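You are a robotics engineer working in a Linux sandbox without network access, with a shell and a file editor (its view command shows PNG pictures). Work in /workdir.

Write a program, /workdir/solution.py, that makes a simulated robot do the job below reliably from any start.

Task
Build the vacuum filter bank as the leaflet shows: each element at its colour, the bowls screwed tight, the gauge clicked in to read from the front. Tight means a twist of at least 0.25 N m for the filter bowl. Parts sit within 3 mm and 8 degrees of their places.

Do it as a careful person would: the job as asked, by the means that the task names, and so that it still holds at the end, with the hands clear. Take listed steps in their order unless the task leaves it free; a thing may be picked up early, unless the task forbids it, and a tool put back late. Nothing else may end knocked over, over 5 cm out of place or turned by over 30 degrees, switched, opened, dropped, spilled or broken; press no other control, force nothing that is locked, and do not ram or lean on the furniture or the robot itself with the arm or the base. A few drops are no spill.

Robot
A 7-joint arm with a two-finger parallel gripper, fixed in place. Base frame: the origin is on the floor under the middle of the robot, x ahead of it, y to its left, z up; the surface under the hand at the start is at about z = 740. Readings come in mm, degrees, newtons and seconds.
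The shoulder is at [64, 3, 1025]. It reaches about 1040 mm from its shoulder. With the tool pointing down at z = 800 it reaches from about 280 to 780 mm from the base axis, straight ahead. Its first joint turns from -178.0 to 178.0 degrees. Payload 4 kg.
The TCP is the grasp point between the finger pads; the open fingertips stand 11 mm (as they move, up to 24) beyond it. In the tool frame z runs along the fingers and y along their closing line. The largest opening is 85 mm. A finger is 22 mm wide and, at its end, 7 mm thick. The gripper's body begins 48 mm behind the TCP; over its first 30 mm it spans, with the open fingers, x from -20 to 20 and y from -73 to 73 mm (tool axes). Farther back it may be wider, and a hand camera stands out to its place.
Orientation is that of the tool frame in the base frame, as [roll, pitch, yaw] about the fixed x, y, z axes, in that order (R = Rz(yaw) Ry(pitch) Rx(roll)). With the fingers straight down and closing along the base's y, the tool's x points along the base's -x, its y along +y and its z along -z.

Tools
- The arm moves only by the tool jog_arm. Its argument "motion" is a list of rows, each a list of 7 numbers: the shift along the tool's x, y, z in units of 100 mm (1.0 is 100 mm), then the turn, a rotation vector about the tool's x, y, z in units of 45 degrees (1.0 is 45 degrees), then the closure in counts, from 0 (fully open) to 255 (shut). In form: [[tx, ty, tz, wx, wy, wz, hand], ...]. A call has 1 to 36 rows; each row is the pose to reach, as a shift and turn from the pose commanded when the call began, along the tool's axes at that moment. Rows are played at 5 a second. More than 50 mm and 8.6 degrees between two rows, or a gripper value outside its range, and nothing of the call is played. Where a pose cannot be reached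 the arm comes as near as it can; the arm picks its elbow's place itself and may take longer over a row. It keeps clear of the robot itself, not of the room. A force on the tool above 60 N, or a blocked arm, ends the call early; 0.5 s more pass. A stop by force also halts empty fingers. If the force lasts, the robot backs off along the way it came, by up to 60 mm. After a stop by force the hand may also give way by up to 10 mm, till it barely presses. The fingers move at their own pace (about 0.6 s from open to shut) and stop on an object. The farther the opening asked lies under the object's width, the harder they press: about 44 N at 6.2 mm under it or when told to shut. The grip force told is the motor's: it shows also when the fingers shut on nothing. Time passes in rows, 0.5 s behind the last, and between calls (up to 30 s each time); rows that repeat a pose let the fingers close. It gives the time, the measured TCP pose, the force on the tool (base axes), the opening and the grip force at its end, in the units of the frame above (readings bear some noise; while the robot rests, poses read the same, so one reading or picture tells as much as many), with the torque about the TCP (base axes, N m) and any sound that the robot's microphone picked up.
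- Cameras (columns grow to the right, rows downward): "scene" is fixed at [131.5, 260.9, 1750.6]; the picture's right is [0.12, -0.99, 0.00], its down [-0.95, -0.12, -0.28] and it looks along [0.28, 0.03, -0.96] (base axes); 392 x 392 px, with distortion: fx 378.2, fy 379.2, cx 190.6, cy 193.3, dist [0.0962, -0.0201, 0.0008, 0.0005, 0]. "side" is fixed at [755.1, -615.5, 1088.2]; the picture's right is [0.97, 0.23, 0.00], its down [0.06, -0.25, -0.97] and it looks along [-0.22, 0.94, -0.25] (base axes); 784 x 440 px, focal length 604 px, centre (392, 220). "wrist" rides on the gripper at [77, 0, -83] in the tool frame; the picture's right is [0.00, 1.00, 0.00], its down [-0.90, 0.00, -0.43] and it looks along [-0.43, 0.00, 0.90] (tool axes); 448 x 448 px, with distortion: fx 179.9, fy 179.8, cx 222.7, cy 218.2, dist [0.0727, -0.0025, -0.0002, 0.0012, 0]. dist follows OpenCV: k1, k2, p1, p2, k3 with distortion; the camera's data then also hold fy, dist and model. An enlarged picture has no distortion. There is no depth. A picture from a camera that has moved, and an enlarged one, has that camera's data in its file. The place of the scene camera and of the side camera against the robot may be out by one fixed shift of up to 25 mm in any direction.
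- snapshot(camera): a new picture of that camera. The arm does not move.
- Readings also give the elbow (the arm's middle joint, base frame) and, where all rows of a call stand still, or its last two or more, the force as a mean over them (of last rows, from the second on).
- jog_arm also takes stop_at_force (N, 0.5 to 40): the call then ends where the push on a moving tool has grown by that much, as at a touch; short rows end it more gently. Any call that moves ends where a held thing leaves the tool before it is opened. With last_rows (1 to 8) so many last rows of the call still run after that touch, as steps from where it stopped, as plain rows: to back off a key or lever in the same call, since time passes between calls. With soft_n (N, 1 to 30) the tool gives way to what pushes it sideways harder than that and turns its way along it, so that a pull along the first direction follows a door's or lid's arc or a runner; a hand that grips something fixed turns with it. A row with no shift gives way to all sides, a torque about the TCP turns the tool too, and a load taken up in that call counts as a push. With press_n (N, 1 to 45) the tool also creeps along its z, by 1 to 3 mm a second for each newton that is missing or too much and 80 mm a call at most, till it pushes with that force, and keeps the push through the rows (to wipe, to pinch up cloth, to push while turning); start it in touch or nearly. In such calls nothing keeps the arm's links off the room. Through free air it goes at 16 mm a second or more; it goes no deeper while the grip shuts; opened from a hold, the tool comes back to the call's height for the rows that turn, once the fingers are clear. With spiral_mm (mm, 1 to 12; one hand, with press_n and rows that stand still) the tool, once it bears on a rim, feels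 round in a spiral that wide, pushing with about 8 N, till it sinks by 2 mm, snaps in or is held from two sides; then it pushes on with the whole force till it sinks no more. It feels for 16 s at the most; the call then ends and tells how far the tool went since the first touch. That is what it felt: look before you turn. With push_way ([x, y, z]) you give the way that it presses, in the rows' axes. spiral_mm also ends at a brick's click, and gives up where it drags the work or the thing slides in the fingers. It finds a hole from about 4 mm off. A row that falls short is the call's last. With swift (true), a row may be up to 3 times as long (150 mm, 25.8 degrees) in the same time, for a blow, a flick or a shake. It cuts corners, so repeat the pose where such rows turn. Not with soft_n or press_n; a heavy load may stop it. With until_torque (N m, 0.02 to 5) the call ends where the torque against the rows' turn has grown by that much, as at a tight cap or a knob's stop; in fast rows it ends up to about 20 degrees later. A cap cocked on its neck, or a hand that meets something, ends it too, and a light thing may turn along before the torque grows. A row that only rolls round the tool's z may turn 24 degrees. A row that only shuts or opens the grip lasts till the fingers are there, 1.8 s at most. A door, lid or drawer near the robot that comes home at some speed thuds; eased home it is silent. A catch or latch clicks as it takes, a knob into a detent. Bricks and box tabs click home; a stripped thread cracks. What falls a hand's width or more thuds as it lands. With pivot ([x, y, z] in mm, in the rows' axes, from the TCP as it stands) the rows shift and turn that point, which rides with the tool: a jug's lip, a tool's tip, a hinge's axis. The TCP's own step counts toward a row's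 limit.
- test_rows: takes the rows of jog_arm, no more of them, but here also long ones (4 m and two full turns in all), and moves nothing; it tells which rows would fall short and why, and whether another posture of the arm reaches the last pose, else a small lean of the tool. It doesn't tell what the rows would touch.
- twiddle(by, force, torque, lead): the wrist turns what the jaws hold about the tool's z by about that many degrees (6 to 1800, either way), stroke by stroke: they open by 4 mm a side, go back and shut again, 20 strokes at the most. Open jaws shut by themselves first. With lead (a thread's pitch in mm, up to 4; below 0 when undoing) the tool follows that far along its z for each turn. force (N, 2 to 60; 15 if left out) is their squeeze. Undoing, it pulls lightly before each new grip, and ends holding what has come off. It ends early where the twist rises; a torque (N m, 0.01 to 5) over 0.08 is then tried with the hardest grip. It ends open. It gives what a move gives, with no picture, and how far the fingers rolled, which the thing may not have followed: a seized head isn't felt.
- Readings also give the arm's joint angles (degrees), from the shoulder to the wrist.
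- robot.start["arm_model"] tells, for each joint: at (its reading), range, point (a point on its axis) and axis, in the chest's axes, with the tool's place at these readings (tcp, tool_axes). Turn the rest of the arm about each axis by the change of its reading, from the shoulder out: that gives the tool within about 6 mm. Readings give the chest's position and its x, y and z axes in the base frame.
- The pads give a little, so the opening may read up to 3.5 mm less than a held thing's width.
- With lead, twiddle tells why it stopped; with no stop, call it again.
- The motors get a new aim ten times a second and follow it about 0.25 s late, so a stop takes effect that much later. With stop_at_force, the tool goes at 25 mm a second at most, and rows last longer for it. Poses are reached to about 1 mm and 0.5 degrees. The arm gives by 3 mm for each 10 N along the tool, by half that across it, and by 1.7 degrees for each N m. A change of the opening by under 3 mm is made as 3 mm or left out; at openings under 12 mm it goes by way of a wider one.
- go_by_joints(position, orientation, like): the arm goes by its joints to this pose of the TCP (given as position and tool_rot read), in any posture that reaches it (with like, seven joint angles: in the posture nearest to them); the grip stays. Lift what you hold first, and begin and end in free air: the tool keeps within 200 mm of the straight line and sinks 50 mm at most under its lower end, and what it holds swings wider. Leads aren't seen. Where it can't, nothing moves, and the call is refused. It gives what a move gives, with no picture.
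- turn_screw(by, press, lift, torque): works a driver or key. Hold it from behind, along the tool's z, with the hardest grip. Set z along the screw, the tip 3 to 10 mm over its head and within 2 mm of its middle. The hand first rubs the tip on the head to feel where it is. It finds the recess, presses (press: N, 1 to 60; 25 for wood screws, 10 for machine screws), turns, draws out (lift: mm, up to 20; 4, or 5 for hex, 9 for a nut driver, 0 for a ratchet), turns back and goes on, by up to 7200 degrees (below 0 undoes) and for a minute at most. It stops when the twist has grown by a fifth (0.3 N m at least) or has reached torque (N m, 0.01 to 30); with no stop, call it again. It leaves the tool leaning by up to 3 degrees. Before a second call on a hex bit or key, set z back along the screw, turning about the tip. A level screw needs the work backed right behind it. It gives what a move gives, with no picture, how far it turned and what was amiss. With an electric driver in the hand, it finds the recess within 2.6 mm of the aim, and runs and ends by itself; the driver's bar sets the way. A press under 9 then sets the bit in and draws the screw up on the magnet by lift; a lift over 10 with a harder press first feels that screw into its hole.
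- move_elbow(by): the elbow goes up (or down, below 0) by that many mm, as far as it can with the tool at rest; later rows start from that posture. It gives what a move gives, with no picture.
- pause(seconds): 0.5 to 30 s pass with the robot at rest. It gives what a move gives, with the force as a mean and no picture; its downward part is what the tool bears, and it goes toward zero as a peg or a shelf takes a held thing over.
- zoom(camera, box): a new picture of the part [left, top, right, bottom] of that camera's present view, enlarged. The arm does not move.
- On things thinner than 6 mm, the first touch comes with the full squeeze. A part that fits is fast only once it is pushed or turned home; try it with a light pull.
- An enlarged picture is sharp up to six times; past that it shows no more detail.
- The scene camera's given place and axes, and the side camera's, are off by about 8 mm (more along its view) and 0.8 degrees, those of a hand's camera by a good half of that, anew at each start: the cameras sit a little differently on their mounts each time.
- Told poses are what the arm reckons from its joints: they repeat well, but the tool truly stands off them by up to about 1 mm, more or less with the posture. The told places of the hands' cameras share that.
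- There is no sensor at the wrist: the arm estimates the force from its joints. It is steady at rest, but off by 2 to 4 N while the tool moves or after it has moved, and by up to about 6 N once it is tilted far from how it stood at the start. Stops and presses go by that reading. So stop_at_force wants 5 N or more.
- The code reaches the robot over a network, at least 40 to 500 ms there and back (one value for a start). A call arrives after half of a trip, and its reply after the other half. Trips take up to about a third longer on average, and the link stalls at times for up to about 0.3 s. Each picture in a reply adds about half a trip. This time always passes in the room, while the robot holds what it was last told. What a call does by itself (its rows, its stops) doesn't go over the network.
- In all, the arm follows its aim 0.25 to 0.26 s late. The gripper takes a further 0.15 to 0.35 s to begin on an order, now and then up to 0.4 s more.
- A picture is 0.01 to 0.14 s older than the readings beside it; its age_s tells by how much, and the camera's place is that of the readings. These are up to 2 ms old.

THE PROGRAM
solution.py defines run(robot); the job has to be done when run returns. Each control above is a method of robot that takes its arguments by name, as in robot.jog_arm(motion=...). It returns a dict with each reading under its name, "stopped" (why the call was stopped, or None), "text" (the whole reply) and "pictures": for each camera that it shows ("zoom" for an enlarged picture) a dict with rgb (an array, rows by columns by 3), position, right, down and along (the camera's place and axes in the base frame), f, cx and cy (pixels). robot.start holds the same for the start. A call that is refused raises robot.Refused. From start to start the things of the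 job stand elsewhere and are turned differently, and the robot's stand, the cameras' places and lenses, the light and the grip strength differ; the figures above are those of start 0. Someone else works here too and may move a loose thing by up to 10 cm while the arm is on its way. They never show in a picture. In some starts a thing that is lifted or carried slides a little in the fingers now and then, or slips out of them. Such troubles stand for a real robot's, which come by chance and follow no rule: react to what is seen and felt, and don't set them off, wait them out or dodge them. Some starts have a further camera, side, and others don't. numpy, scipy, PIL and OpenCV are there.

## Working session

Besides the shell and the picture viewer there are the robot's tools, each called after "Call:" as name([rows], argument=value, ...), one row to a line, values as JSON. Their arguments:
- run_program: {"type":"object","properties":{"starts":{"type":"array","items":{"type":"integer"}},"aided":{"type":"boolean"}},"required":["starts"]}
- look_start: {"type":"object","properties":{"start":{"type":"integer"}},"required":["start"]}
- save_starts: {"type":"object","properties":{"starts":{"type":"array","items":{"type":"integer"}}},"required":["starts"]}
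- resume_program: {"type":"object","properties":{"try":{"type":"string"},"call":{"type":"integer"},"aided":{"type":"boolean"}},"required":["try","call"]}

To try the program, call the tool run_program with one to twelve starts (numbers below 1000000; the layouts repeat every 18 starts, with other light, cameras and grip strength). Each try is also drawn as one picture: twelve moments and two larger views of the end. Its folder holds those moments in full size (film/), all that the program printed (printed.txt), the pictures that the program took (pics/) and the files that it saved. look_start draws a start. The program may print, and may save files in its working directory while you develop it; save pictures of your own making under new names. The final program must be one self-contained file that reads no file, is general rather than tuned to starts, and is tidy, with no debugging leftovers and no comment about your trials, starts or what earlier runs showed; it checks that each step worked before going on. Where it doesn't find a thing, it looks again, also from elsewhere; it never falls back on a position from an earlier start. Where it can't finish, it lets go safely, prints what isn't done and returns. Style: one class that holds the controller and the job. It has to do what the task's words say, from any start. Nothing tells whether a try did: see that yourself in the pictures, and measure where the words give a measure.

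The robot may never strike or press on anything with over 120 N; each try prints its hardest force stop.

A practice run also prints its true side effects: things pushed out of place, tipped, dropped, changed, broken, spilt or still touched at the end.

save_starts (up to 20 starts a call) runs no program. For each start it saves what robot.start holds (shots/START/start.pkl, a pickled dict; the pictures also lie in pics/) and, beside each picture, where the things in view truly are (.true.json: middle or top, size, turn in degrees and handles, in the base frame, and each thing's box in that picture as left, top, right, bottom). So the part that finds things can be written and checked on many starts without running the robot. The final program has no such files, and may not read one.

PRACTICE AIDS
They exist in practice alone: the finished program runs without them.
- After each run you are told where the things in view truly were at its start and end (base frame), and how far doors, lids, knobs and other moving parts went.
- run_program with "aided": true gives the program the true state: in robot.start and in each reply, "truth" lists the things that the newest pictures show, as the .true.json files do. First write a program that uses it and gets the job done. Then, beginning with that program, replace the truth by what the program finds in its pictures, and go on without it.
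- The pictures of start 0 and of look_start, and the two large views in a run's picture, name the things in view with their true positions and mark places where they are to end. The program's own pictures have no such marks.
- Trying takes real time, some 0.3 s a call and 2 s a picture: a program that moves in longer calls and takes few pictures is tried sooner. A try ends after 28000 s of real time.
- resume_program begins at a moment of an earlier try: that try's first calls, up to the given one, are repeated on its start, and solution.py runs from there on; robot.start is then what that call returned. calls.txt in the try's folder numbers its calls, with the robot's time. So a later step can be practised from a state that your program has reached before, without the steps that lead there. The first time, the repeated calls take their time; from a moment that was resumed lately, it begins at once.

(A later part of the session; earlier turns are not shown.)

```bash
cd /workdir && wc -l src/*.py && cat src/85_fit.py
```

```text
    58 src/10_geom.py
    54 src/20_cam.py
   269 src/30_edges.py
    42 src/40_models.py
    71 src/45_parts.py
   270 src/50_find.py
   156 src/60_arm.py
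    95 src/65_grip.py
   225 src/70_job.py
   196 src/75_scene.py
   224 src/80_handle.py
   269 src/85_fit.py
   146 src/90_run.py
  2075 total

    # ------------------------------------------------------------ fitting parts

    def move_manifold(self, T):
        """Take a new pose for the manifold; the parts on it go along."""
        for part in self.parts:
            if part.placed:
                part.pose = T @ inverse(self.manifold) @ part.pose
        self.manifold = T

    def in_view(self, view, but=None):
        """The hand, what it holds and the parts, as they may hide things in a view."""
        held = [(self.held.kind.shape, view.tool @ self.held.in_hand)] if self.held else []
        return [view.hand] + held + self.standing(but)

    def track_manifold(self, view):
        """Refine the manifold's pose by a close view."""
        blockers = self.in_view(view)
        T = fit(MANIFOLD, self.manifold, [view], (2, 2, 1.5, 0.01, 0.01, 0.5), (4, 3, 2, 1.5, 1, 0.7, 0.6), lambda _: blockers)
        match = match_edges(MANIFOLD, T, view, blockers, 0.6)
        support = 0.0 if match is None else float(np.mean(match.weights))
        self.manifold_lost = support < 0.55
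        if self.manifold_lost:
            raise RuntimeError("the manifold is not where it was")
        self.move_manifold(T)
        return support

    def regain_manifold(self):
        """Find the manifold anew, near where it stood."""
        for lean, spin in (((0, 0), 0), ((0, -20), 60), ((0, -20), -60)):
            view = self.look(apply(self.manifold, (0, 0, BAR_TOP)), 480.0, 330.0, lean, spin)
            T = find_manifold(view, 0.4)
            if T is not None:
                self.move_manifold(T)
                self.track_manifold(self.look(apply(T, (0, 0, BAR_TOP)), 290.0, 240.0))
                return
        raise RuntimeError("the manifold is not to be seen")

    def measure(self, part, view):
        """The pose of a part on the manifold, as a view shows it; None if it is not at its seat."""
        kind, blockers = part.kind, self.in_view(view, but=part) + [(MANIFOLD, self.manifold)] * (part.kind is RING)
        home = self.manifold @ seat_of(kind, part.station)
        poses = [fit(kind.shape, shift(z=rise) @ home, [view], (0.3, 0.3, 3, 2, 2, 0.01), (1.5, 1, 0.7, 0.5), lambda _: blockers)
                 for rise in (0, 2.5, 5)]
        supports = [part_support(kind, T, view, blockers) for T in poses]
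        T = poses[int(np.argmax(supports - np.array([0, 0.04, 0.04])))]
        return T if max(supports) > 0.38 and at_home(kind, home, T) else None

    def inspect(self, part):
        """Look at a part that the hand has just let go of; tells whether it is at its seat."""
        view = self.zoom(middle_of(part.kind, part.pose), HOLD_VIEW)
        self.track_manifold(view)
        return self.measure(part, view) is not None

    def verify(self, part):
        """Whether a placed part is at its seat, and the gauge reads from the front, seen from up to three sides."""
        for lean in ((0, -20), (25, -10), (-25, -10)):
            view = self.look(middle_of(part.kind, part.pose), HOLD_VIEW, 220.0, lean)
            self.track_manifold(view)
            T = self.measure(part, view)
            if T is not None and part.kind is GAUGE:
                T = read_dial(T, view)
            if T is not None and abs(heading((inverse(self.manifold) @ T)[:3, 0])) < 8.0:
                return True
        return False

    def line_up(self, station):
        """Bring the held part over its seat, by sight; gives the tool pose that has it home."""
        part, kind = self.held, self.held.kind
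        seat, lift = seat_of(kind, station), shift(z=kind.hover - kind.seat)
        tool = self.seating(part, part.grip, part.in_hand, station)
        if tool is None:
            raise RuntimeError(f"no room to put the {kind.name} in")
        self.travel(shift(z=max(kind.hover, CARRY_Z - TABLE_Z) - kind.seat) @ tool)
        for _ in range(4):
            view = self.zoom(apply(self.tool, middle_of(kind, part.in_hand)), HOLD_VIEW)
            self.check_hold(view)
            self.track_manifold(view)
            home, held = self.manifold @ seat, view.tool @ part.in_hand
            if kind is ELEMENT:
                home = shift(*self.tube_offset(station, view)) @ home
            if kind is not GAUGE:
                home = home @ turn(z=heading((inverse(home) @ held)[:3, 0]))
            off, swing = twist_of(inverse(lift @ home) @ held)
            if np.hypot(*off[:2]) < 3.0 and np.linalg.norm(swing) < 1.5 and abs(off[2]) < 5.0:
                return shift(*(home[:3, 3] - held[:3, 3])) @ self.tool
            self.move(lift @ home @ inverse(part.in_hand))
        raise RuntimeError(f"the {kind.name} does not keep its place in the hand")

    def tube_offset(self, station, view):
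        """How far the top of a station's core tube, which has some play, stands off the spigot's axis."""
        tube = self.fitted(TUBE, station)
        T = self.measure(tube, view)
        if T is None and self.held.mishaps < 2:
            tube.done = False
            raise RuntimeError("the core tube is not seen on its spigot")
        return np.zeros(2) if T is None else (apply(T, TUBE.height * UP) - tube.pose[:3, 3])[:2]

    def lower(self, tool):
        """Lower the held part over or into its mate, searching for the hole where it lands on the rim."""
        kind = self.held.kind
        rim = kind.entry - kind.seat

        def height():
            return self.tool[2, 3] - tool[2, 3]

        def sink(force):
            return self.feel(shift(z=-2.5 - height()) @ self.tool, force, 2.0)

        self.move(shift(z=kind.hover - kind.seat - 5.0) @ tool)
        if self.feel(shift(z=rim + 5.0) @ tool, step=5.0):
            raise RuntimeError(f"the {kind.name} met something over its seat")
        for count, offset in enumerate(PECKS if kind is ELEMENT else PECKS[:2]):
            if count:
                self.move(shift(*offset, rim + 3.5) @ tool)
            sink(6.0)
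            if kind.lands < height() < rim - 5.0:
                sink(12.0)
            elif height() > kind.lands and kind is not ELEMENT:
                self.play([self.tool] * 2, press_n=5.0, spiral_mm=4.0)
                if kind.lands < height() < rim - 2.0:
                    sink(8.0)
            if height() <= kind.lands:
                return
            if height() < rim - 1.0:
                self.move(shift(z=rim + 3.5 - height()) @ self.tool, step=10.0)
        raise RuntimeError(f"the {kind.name} does not go in")

    def ease_off(self):
        """Stop leaning on what the tool has pushed."""
        if self.reply["force"][2] > 5.0:
            self.play([shift(z=GIVE * self.reply["force"][2]) @ self.tool] * 2)

    def insert(self, station):
        """Put the held part onto its seat and let go of it; the hand stays round a bowl."""
        part, kind = self.held, self.held.kind
        tool, self.heard = self.line_up(station), ""
        if kind is RING:
            self.move(shift(z=RING.hover - RING.seat - 5.0) @ tool)
            self.feel(shift(z=let_go_height(kind, part.in_hand)) @ tool, step=3.5)
        else:
            self.lower(tool)
            if kind is GAUGE:
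                self.feel(shift(z=-2.5 - GIVE * CLICK_FORCE) @ self.tool, CLICK_FORCE, 1.0)
            self.ease_off()
        if kind is BOWL:
            self.leave(station)
            self.around, part.turned = BOWL.width + JAW_PLAY, 0.0
        else:
            self.let_go(station)

    def hover_over(self, part):
        """Bring the hand back over a placed part, as it stood when it had let go of it."""
        tool = self.seating(part, part.grip, part.in_hand, part.station)
        if tool is None:
            raise RuntimeError(f"no room over the {part.kind.name}")
        self.travel(shift(z=55.0) @ tool)
        self.track_manifold(self.zoom(middle_of(part.kind, part.pose), HOLD_VIEW))

    def press(self, part, opening, force, roll=0.0):
        """Push a part home with the tips of the fingers on two sides of its top, the hand rolled by that much."""
        top = apply(part.pose, part.kind.height * UP)
        tool = shift(*top) @ shift(z=tip_reach(opening)) @ turn(z=heading(self.tool[:3, 0]) + roll) @ POINT_DOWN
        self.opening = opening
        self.move(shift(z=45.0) @ tool)
        self.move(shift(z=24.0) @ tool)
        self.feel(shift(z=-2.0 - GIVE * force) @ tool, force, 2.5)
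        self.ease_off()
        self.move(shift(z=50.0) @ tool)

    def centre_ring(self, ring):
        """Draw a ring that lies askew on its boss to the middle, by shutting the jaws round it from its low side."""
        home = self.manifold @ seat_of(RING, ring.station)
        low_side = heading(middle_of(RING, ring.pose) - home[:3, 3] + 20.0 * ring.pose[:3, 2])
        tools = [shift(*home[:3, 3] + 20.0 * UP) @ turn(z=low_side + spin) @ POINT_DOWN for spin in (-90, 90, -70, 70, -110, 110)]
        k = self.easiest(tools, [0, 0, 3, 3, 3, 3], lambda k: 10.0)
        if k is None:
            raise RuntimeError("no room over the seal ring")
        ring.pose, self.opening = home, FULL_OPENING
        self.travel(shift(z=55.0) @ tools[k])
        self.track_manifold(self.zoom(home[:3, 3], HOLD_VIEW))
        for self.opening in np.linspace(FULL_OPENING, RING.width, 6):
            self.feel(shift(*ring.pose[:3, 3] + (tip_reach(self.opening) + 1.5) * UP) @ pose(tools[k][:3, :3]))
        self.set_jaws(RING.width + 6.0)
        self.move(shift(z=45.0) @ self.tool, step=12.0)

    def secure_ring(self, ring):
        """Press a ring down onto the shoulder of its boss, if need be crosswise too."""
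        for roll in (0.0, -90.0):
            self.press(ring, RING_PRESS_OPENING, 10.0, roll * np.sign(self.reply["joint angles"][6]))
            if self.inspect(ring):
                return True
        return self.verify(ring)

    def secure_gauge(self, gauge):
        """Push the gauge on till it has clicked."""
        for force in (34.0, 40.0):
            if "snap" not in self.heard:
                self.press(gauge, GAUGE_PRESS_OPENING, force)
        return "snap" in self.heard and (self.inspect(gauge) or self.verify(gauge))

    def regrip(self, bowl, spin):
        """Open, roll the hand back to a spin and take the bowl anew."""
        height = bowl_grip_height(bowl.turned)
        bearing, wrist = stance(self.arm, bowl.pose)[0], self.reply["joint angles"][6]
        now = wrist + wrap(stance(self.arm, self.tool)[5] - wrist)
        way = [shift(*apply(bowl.pose, height * UP)) @ turn(z=bearing + angle) @ POINT_DOWN
               for angle in np.linspace(now, spin, 2 + int(abs(spin - now) / 22.0))]
        self.set_jaws(BOWL.width + JAW_PLAY)
        if self.play(way + way[-1:], swift=True):
            raise RuntimeError("the hand cannot roll back round the bowl")
        self.set_jaws(BOWL.width - SQUEEZE)

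    def twist(self, bowl, by, step):
        """Turn the gripped bowl clockwise, pressing it down so that the manifold stays put.

        Well past the end of the thread a lower twist counts, as a weak grip slips early.
        Gives how far it turned and whether the twist stopped it.
        """
        start = self.tool
        way = [start @ turn(z=angle) for angle in np.linspace(0, by, 1 + math.ceil(by / step))[1:]]
        torque = BOWL_TORQUE if bowl.turned < THREAD_TURN + STROKE else LEAST_BOWL_TORQUE
        stop = self.play(way, press_n=BOWL_PRESS, until_torque=torque)
        if stop and "torque" not in stop:
            raise RuntimeError(f"the hand cannot turn the bowl ({stop})")
        return (heading(start[:3, 0]) - heading(self.tool[:3, 0]) + 30.0) % 360.0 - 30.0, bool(stop)

    def screw_down(self, bowl):
        """Screw a bowl on, slowly toward the end; tells whether it has come to withstand the twist twice."""
        left, held_firm = 0.0, False
        while bowl.turned < THREAD_TURN + 3 * STROKE:
            if left < 30.0:
                self.regrip(bowl, STROKE / 2)
                left = STROKE
            elif held_firm:
                self.set_jaws(BOWL.width + 4.0)
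                self.set_jaws(BOWL.width - SQUEEZE)
            easy = THREAD_TURN - 100.0 - bowl.turned
            by, step = (min(left, easy), 8.0) if easy > 20.0 and not held_firm else (min(left, 100.0), 3.0)
            angle, stopped = self.twist(bowl, by, step)
            if stopped and held_firm and angle < 12.0:
                return True
            bowl.turned, left, held_firm = bowl.turned + angle, left - angle, stopped
        return False

    def secure_bowl(self, bowl):
        """Screw a bowl tight; one that jams early is taken off again."""
        if self.around is None:
            self.around = BOWL.width + JAW_PLAY
            self.set_jaws(self.around)
            if self.feel(shift(*apply(bowl.pose, bowl_grip_height(bowl.turned) * UP) - self.tool[:3, 3]) @ self.tool):
                raise RuntimeError("the hand does not go round the filter bowl")
        tight = self.screw_down(bowl)
        if tight and bowl.turned < THREAD_TURN - 360.0:
            self.note(self.robot.twiddle(by=-(bowl.turned + 360.0), force=40.0, lead=-THREAD_PITCH))
            if self.width < BOWL.width + 2.0:
                bowl.placed, bowl.station, self.held, self.around = False, None, bowl, None
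                raise RuntimeError("the filter bowl has jammed on its thread")
            tight = False
        self.set_jaws(BOWL.width + JAW_PLAY)
        self.move(shift(z=55.0) @ self.tool, step=12.0)
        self.around = None
        return tight

    def secure(self, part):
        """With the hand at a placed part: make it fast, if it needs that; tells whether it is home."""
        if part.kind in (TUBE, ELEMENT):
            return self.inspect(part) or self.verify(part)
        return (self.secure_ring if part.kind is RING else self.secure_bowl if part.kind is BOWL else self.secure_gauge)(part)
```

```bash
cd /workdir && cat src/80_handle.py src/90_run.py
```

```text
    # ------------------------------------------------------------ taking and setting down

    def room(self, poses, openings, part):
        """The gap round the hand in these poses; fixed things, whose places are sure, may come nearer."""
        balls = np.concatenate([hand_balls(round(opening)) for opening in openings])
        fixed = clearance(balls, poses, self.surroundings() + self.fixtures(), 4.0) - 0.3
        return min(clearance(balls, poses, self.leaflet + self.standing(part), 10.0) - 1.5, 3.0 * fixed)

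    def plan_grip(self, part):
        """The best grip for a part, or None: along its axis if it can go to its seat so, else one to set it up by."""
        kind, styles, grips = part.kind, grips_for(part.kind), []
        ends = [np.eye(4), kind.other_way] if kind.either_way else [np.eye(4)]
        spins = [turn(z=heading(part.pose[2, :3]) + spin) for spin in range(0, 360, 15)]
        for spin, end, (style, grip) in itertools.product(spins, ends, enumerate(styles)):
            grip = Record(**{**vars(grip), "pose": spin @ end @ grip.pose, "direct": grip.lean == 0, "style": style})
            tool = part.pose @ grip.pose
            if slant(tool) > STEEPEST or abs(tool[2, 1]) > (0.8 if grip.direct else 0.52):
                continue
            if grip.direct and kind is GAUGE:
                grip.direct = part.dial_read and self.seating(part, grip, inverse(grip.pose), SOCKET) is not None
            if not grip.direct:
                grip.cost += 12.0 + (grip.lean / 50) ** 2 if grip.lean < STEEPEST else 24.0 + ((grip.lean - 90) / 50) ** 2
                grip.cost += 20.0 * tool[2, 1] ** 2
            grip.cost += (slant(tool) / 40) ** 2
            grips.append(grip)
        tools = [part.pose @ grip.pose for grip in grips]

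        @functools.lru_cache(maxsize=None)
        def can_set_down(style):
            return self.staging(part, styles[style], facing_hand(kind, inverse(styles[style].pose))) is not None

        def room(k):
            grip, opening = grips[k], grips[k].width + grips[k].play
            way = [tools[k] @ shift(z=-back) for back in (grip.slack, 15, 30, 50, APPROACH)] + [shift(z=40) @ tools[k]]
            gap = self.room(way[:1], [opening, grip.width], part)
            if gap <= 0 or (kind is not RING and clearance(hand_balls(round(opening)), way[:1], [(kind.shape, part.pose)]) < 1):
                return 0.0
            gap = min(gap, self.room(way[1:], [opening], part))
            return gap if gap > 0 and (grip.direct or can_set_down(grip.style)) else 0.0

        strain = postures(self.arm, [tool @ shift(z=-APPROACH) for tool in tools])[1]
        k = self.easiest(tools, [grip.cost for grip in grips] + 0.3 * strain, room)
        return None if k is None else grips[k]

    def make_way(self, part):
        """Set aside the loose neighbour that keeps the hand from a part; if there is none, forget the part."""
        known = self.parts
        gaps = [(clearance(part.kind.balls, [part.pose], [(other.kind.shape, other.pose)], 80.0), other) for other in known
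                if other is not part and not other.placed and other.kind is not RING]
        near = [other for gap, other in sorted(gaps, key=lambda pair: pair[0]) if gap < 80.0]
        self.parts = [other for other in known if not any(other is neighbour for neighbour in near)]
        helps = bool(near) and self.plan_grip(part) is not None
        self.parts = known
        for other in near if helps else ():
            grip = self.plan_grip(other)
            if grip is not None:
                self.crowded.append(middle_of(part.kind, part.pose))
                self.pick(other, grip)
                self.set_down()
                return
        self.forget(part)
        raise RuntimeError(f"no way to take the {part.kind.name}")

    def pick(self, part, grip):
        """Take a part and lift it clear."""
        kind = part.kind
        self.opening = grip.width + grip.play
        self.travel(part.pose @ grip.pose @ shift(z=-APPROACH))
        self.confirm(part, self.zoom(middle_of(kind, part.pose), kind.size + 65.0))
        grasp = part.pose @ grip.pose
        self.around = self.opening
        if self.feel(grasp @ shift(z=-22.0)) or self.feel(grasp):
            self.shunned.append(grasp)
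            self.forget(part)
            raise RuntimeError(f"the hand met something on its way to the {kind.name}")
        self.set_jaws(grip.width - SQUEEZE)
        if abs(self.width - grip.width + 1.0) > 4.0:
            self.shunned.append(grasp)
            self.forget(part)
            raise RuntimeError(f"the jaws did not shut on the {kind.name}")
        self.note_hold(part, grip)
        self.held, self.around = part, None
        if self.feel(shift(z=25.0) @ self.tool, force=15.0):
            raise RuntimeError(f"the {kind.name} did not come up")

    def note_hold(self, part, grip):
        """Measure how a part sits in the shut jaws while it still rests at its known height."""
        kind = part.kind
        view = self.zoom(middle_of(kind, part.pose), HOLD_VIEW)
        centring = middle_of(kind, inverse(grip.pose))[1] - middle_of(kind, inverse(view.tool) @ part.pose)[1]
        T = shift(*(centring * view.tool[:3, 1])) @ part.pose
        T = fit(kind.shape, T, [view], (1, 1, 0.02, 0.02, 0.02, 0.02), (1.5, 1, 0.7, 0.5), self.blockers(but=part))
        part.grip, part.in_hand = grip, facing_hand(kind, inverse(view.tool) @ T)
        part.support = part_support(kind, T, view, [view.hand], 0.35)

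    def confirm(self, part, view):
        """Refine a part's place by a view from the hand's way to it; if it is no longer there, forget it."""
        support, T = shifted_to_fit(part.kind, part.pose, view, self.blockers(but=part), NEARBY)
        if support >= max(0.33, 0.5 * part.support):
            part.pose = T
        elif part.kind is not RING or red_share(part.pose, view, self.labels) < 0.7:
            self.forget(part)
            raise RuntimeError(f"the {part.kind.name} is not where it was")

    def check_hold(self, view):
        """Measure how the held part sits in the jaws, between which it may have slid or swung."""
        part, kind = self.held, self.held.kind
        view = Record(**{**vars(view), "camera": self.mount, "hand": (view.hand[0], np.eye(4))})
        fingers, pads = [view.hand], np.array([0.0, 0.0, tip_reach(part.grip.width) - 6.0])
        down, results = view.tool[:3, :3].T @ -UP * (1, 0, 1), []
        for spread, *trials, doubt in RING_SLIPS if kind is RING else SLIPS:
            for slide, swing, tilt in itertools.product(*trials):
                T = shift(*(pads + slide * down)) @ turn(y=swing) @ turn(x=tilt) @ shift(*-pads) @ part.in_hand
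                T = fit(kind.shape, T, [view], spread, (2.5, 1.5, 1, 0.7, 0.5), lambda _: fingers, apply(inverse(T), pads))
                results.append((part_support(kind, T, view, fingers, 0.35) - doubt - 0.03 * bool(slide or swing), T))
        support, T = max(results, key=lambda result: result[0])
        if support < (0.42 if kind is RING else np.clip(0.7 * part.support, 0.22, 0.35)):
            raise RuntimeError(f"the {kind.name} is not seen in the hand")
        dial = read_dial(T, view) if kind is GAUGE else None
        part.in_hand = T if dial is None else dial
        return support

    def seating(self, part, grip, in_hand, station):
        """The best tool pose that has a part at its seat on the manifold, or None; a held gauge has to face the front."""
        home = self.manifold @ seat_of(part.kind, station)
        spins = [0] if part.kind is GAUGE and not part.placed else range(0, 360, 15)
        tools = [home @ turn(z=spin) @ inverse(in_hand) for spin in spins]
        aside = [np.linalg.norm((apply(tool, self.mount[:3, 3]) - apply(self.site(), (0, -60, 0)))[:2]) / 60
                 for tool in tools]
        heights = let_go_height(part.kind, in_hand) + np.array([3, 20, 45])
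        k = self.easiest(tools, aside, lambda k: self.room(
            [shift(z=up) @ tools[k] @ shift(z=-grip.slack) for up in heights], [grip.width + grip.play], part))
        return None if k is None else tools[k]

    def free_spots(self, part, radius):
        """Level spots in easy reach, among the fixed things, with room for a part and the fingers; the best first."""
        corners = np.concatenate([apply(T, [(x, y, 0) for x in shape.bounds[:, 0] for y in shape.bounds[:, 1]])
                                  for shape, T in self.fixtures()] + [[T[:3, 3]] for _, T in self.leaflet])
        known = cv2.convexHull(corners[:, :2].astype(np.float32))
        spots = apply(self.site(), list(itertools.product(range(-465, 466, 15), range(-165, 181, 15), [0])))
        rims = spots[:, None] + circle_points(0, 0, radius + 8.0, 0, 12)
        heights = ground(rims.reshape(-1, 3), self.fixtures()).reshape(len(spots), -1)
        spots[:, 2], reach = heights[:, 0], np.linalg.norm((spots - self.arm.shoulder)[:, :2], axis=1)
        gaps = np.min([shape_distance(shape, apply(inverse(T), spots + 6.0 * UP)) - radius + 20.0 * (things is self.fittings)
                       for things in (self.fittings, self.leaflet + self.standing(part) + [(MANIFOLD, self.manifold)])
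                       for shape, T in things], axis=0)
        free = (np.ptp(heights, axis=1) < 0.5) & (spots[:, 2] < TABLE_Z + 10) & (np.abs(reach - 500) < 165) & (gaps > 28)
        costs = ((reach - 500) / 120) ** 2 + 40.0 / gaps.clip(1, 60) + np.linalg.norm(spots - part.pose[:3, 3], axis=1) / 250
        chosen = []
        for k in np.flatnonzero(free)[np.argsort(costs[free])]:
            if (len(chosen) < 25 and cv2.pointPolygonTest(known, spots[k, :2], True) > radius / 2
                    and all(np.linalg.norm(spots[k] - spot) > 35.0 for spot, _ in chosen)
                    and all(np.linalg.norm((spots[k] - spot)[:2]) > 70.0 for spot in self.crowded)):
                chosen.append((spots[k], costs[k]))
        return chosen

    def staging(self, part, grip, in_hand):
        """The best tool pose that sets a held part down within easy reach, or None.

        The part is stood up if the grip allows it, else laid so that its top does not point away from the robot.
        """
        kind = part.kind
        lying = angle_between(in_hand[:3, 2], -UP) > STEEPEST + 6
        base = presenting(kind, in_hand, lying)
        choices = list(itertools.product(self.free_spots(part, max(kind.width, kind.height * lying) / 2), range(0, 360, 20)))
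        tools = [shift(*spot) @ turn(z=spin) @ base for (spot, _), spin in choices]
        if not tools:
            return None

        def room(k):
            way = [shift(z=up) @ tools[k] for up in (0, 30, 60)] + [tools[k] @ shift(z=-back) for back in (25, 50)]
            return self.room(way, [grip.width + grip.play], part)

        outward = np.array([(tool @ in_hand)[:3, 2] @ unit(tool[:3, 3] - self.arm.shoulder) for tool in tools])
        k = self.easiest(tools, [cost for (_, cost), _ in choices] + 6.0 * lying * np.maximum(outward, 0.0), room)
        return None if k is None else tools[k]

    def set_down(self):
        """Set the held part on a free spot, and find it there."""
        part, kind = self.held, self.held.kind
        tool = self.staging(part, part.grip, part.in_hand)
        if tool is None:
            for spot, _ in self.free_spots(part, 20.0)[:1]:
                self.travel(stance_pose(self.arm, *stance(self.arm, shift(*spot))[:2], CARRY_Z + 60.0))
            return self.drop_off()
        self.travel(shift(z=75.0) @ tool)
        planned = tool @ part.in_hand
        if kind is not RING:
            try:
                self.check_hold(self.zoom(apply(self.tool, middle_of(kind, part.in_hand)), HOLD_VIEW))
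            except RuntimeError:
                return self.drop_off()
            tool = planned @ turn(z=heading((inverse(planned) @ tool @ part.in_hand)[:3, 0])) @ inverse(part.in_hand)
            self.move(shift(z=72.0) @ tool)
        if self.feel(shift(z=9.0) @ tool, step=5.0):
            self.crowded.append(planned[:3, 3])
            raise RuntimeError(f"something is in the way of setting the {kind.name} down")
        self.feel(shift(z=-4.0 * (kind is not RING)) @ tool, force=6.0, step=1.5)
        self.let_go()
        self.forget(part)
        return self.examine(kind, middle_of(kind, planned))

    def drop_off(self):
        """Let the held part down on what is under it, however it sits in the jaws; it has to be found anew."""
        part = self.held
        self.feel(shift(z=TABLE_Z - self.tool[2, 3]) @ self.tool, 6.0, 3.0)
        self.play([shift(z=3.0) @ self.tool] * 2)
        self.let_go()
        self.forget(part)

    def leave(self, station=None):
        """Count the held part as standing where the hand has it, or as placed at a station."""
        part, self.held = self.held, None
        part.pose = self.tool @ part.in_hand
        if station is not None:
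            part.pose, part.placed, part.station = self.manifold @ seat_of(part.kind, station), True, station

    def let_go(self, station=None):
        """Open the jaws and draw the fingers back."""
        part = self.held
        self.leave(station)
        self.set_jaws(part.grip.width + part.grip.play)
        self.move(self.tool @ shift(z=-50.0), step=12.0)

    # ------------------------------------------------------------ the whole job

    def fitted(self, kind, station):
        return next((part for part in self.parts if part.placed and part.kind is kind and part.station == station), None)

    def open_seats(self):
        """The seats still to fill, as (kind, station), in the leaflet's order."""
        return [(kind, station) for kind in KINDS for station in ([SOCKET] if kind is GAUGE else range(len(STATIONS)))
                if not (self.fitted(kind, station) and self.fitted(kind, station).done)]

    def candidates(self, kind, station):
        """The loose parts that suit a seat, the handiest first; of rings, one that leans and could be upset."""
        return sorted((part for part in self.parts if not part.placed and part.kind is kind and part.station in (None, station)),
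                      key=lambda part: (part.mishaps, (part.pose[2, 2] < 0.99) != (kind is RING)))

    def seek(self, kind, station):
        """A loose part for a seat, or None if it turns out to be filled.

        What has gone astray is looked for first; if that does not help, all loose things are looked for anew.
        """
        if self.astray is not None or not self.candidates(kind, station):
            self.survey()
        if not self.candidates(kind, station) and not self.fitted(kind, station):
            self.parts, self.boards, self.fittings = [part for part in self.parts if part.placed], [], []
            self.survey(thorough=True)
        if self.fitted(kind, station):
            return None
        if not self.candidates(kind, station):
            self.vain_searches += 1
            raise RuntimeError(f"no {kind.name} is to be seen")
        return self.candidates(kind, station)[0]

    def fetch(self, kind, station):
        """Get a part for a seat into the hand, along its axis; one that lies or is far off is set up first."""
        part = self.held
        if part and (part.mishaps > 1 or not part.grip.direct or not any(part is p for p in self.candidates(kind, station))):
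            self.set_down()
        part = self.held
        for _ in range(6):
            part = part or self.seek(kind, station)
            if self.held or not part:
                return
            part.mishaps += 1
            grip = self.plan_grip(part)
            if grip is None:
                if part is self.candidates(kind, station)[0]:
                    self.make_way(part)
                else:
                    part = None
                continue
            self.pick(part, grip)
            part.mishaps = 0
            if not grip.direct:
                part = self.set_down()
        if not self.held:
            raise RuntimeError(f"the {kind.name} does not come to stand within reach")

    def install(self, kind, station):
        """Fill a seat, or go on with the part that is on it."""
        if self.manifold_lost:
            self.regain_manifold()
        part = self.fitted(kind, station)
        if part and kind in (TUBE, ELEMENT):
            part.done = self.verify(part)
        elif part:
            (self.centre_ring if kind is RING else self.hover_over)(part)
            part.done = self.secure(part)
        else:
            self.fetch(kind, station)
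            part = self.held
            if not part:
                return
            part.mishaps += 1
            self.insert(station)
            part.done = self.secure(part)
        if not part.done:
            self.forget(part)
            raise RuntimeError(f"the {kind.name} is not home")

    def recover(self):
        """After a step has failed: draw the hand back, and straighten the arm where it could not reach."""
        cramped = "out of reach" in self.reply["text"]
        if self.around is not None:
            opening, self.around = self.around, None
            self.set_jaws(opening)
            self.play(pace([self.tool, self.tool @ shift(z=-60.0)], 12.0))
        rise = CARRY_Z - apply(self.tool, self.bulk()[:, :3])[:, 2].min()
        if rise > 1.0:
            self.play(pace([self.tool, within_reach(self.arm, shift(z=rise) @ self.tool)], 12.0))
        if cramped:
            self.unfold()

    def persist(self, step, *arguments, tries=1):
        """Try a step; each time it fails, say why and get ready to try again.  Tells whether it worked."""
        for _ in range(tries):
            try:
                step(*arguments)
                return True
            except (RuntimeError, ValueError, self.robot.Refused) as trouble:
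                print(f"trouble: {trouble}")
            try:
                self.recover()
            except (RuntimeError, ValueError, self.robot.Refused) as trouble:
                print(f"trouble in backing off: {trouble}")
        return False

    def review(self):
        """Look over the finished bank; what is not at its seat counts as not done."""
        for part in self.parts:
            if part.kind in (BOWL, GAUGE) and part.done:
                part.done = self.verify(part)

    def build(self):
        """Do the job; gives the seats that are left open."""
        for step in (self.unfold, self.locate_manifold, self.calibrate_camera, self.calibrate_jaws, self.locate_leaflet):
            if not self.persist(step, tries=3):
                return self.open_seats()
        self.persist(self.survey)
        failures = collections.Counter()
        while self.open_seats():
            kind = self.open_seats()[0][0]
            station = min((station for other, station in self.open_seats() if other is kind),
                          key=lambda station: failures[kind.name, station] // 3)
            if failures[kind.name, station] >= PATIENCE:
                return self.open_seats()
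            self.persist(self.install, kind, station)
            failures[kind.name, station] += 1
        self.persist(self.review)
        return self.open_seats()

    def finish(self):
        """Put down what the hand still holds, and take it clear of the work."""
        if self.held and not self.persist(self.set_down) and self.held:
            self.persist(self.drop_off)
        self.persist(lambda: self.move(within_reach(self.arm, shift(z=max(SAFE_Z - 100.0 - self.tool[2, 3], 1.0)) @ self.tool)))


def run(robot):
    builder = FilterBankBuilder(robot)
    undone = builder.build()
    builder.finish()
    for kind, station in undone:
        print(f"not done: the {kind.name}" + ("" if kind is GAUGE else f" of station {station + 1}"))
    if not undone:
        print("the filter bank is built")
```

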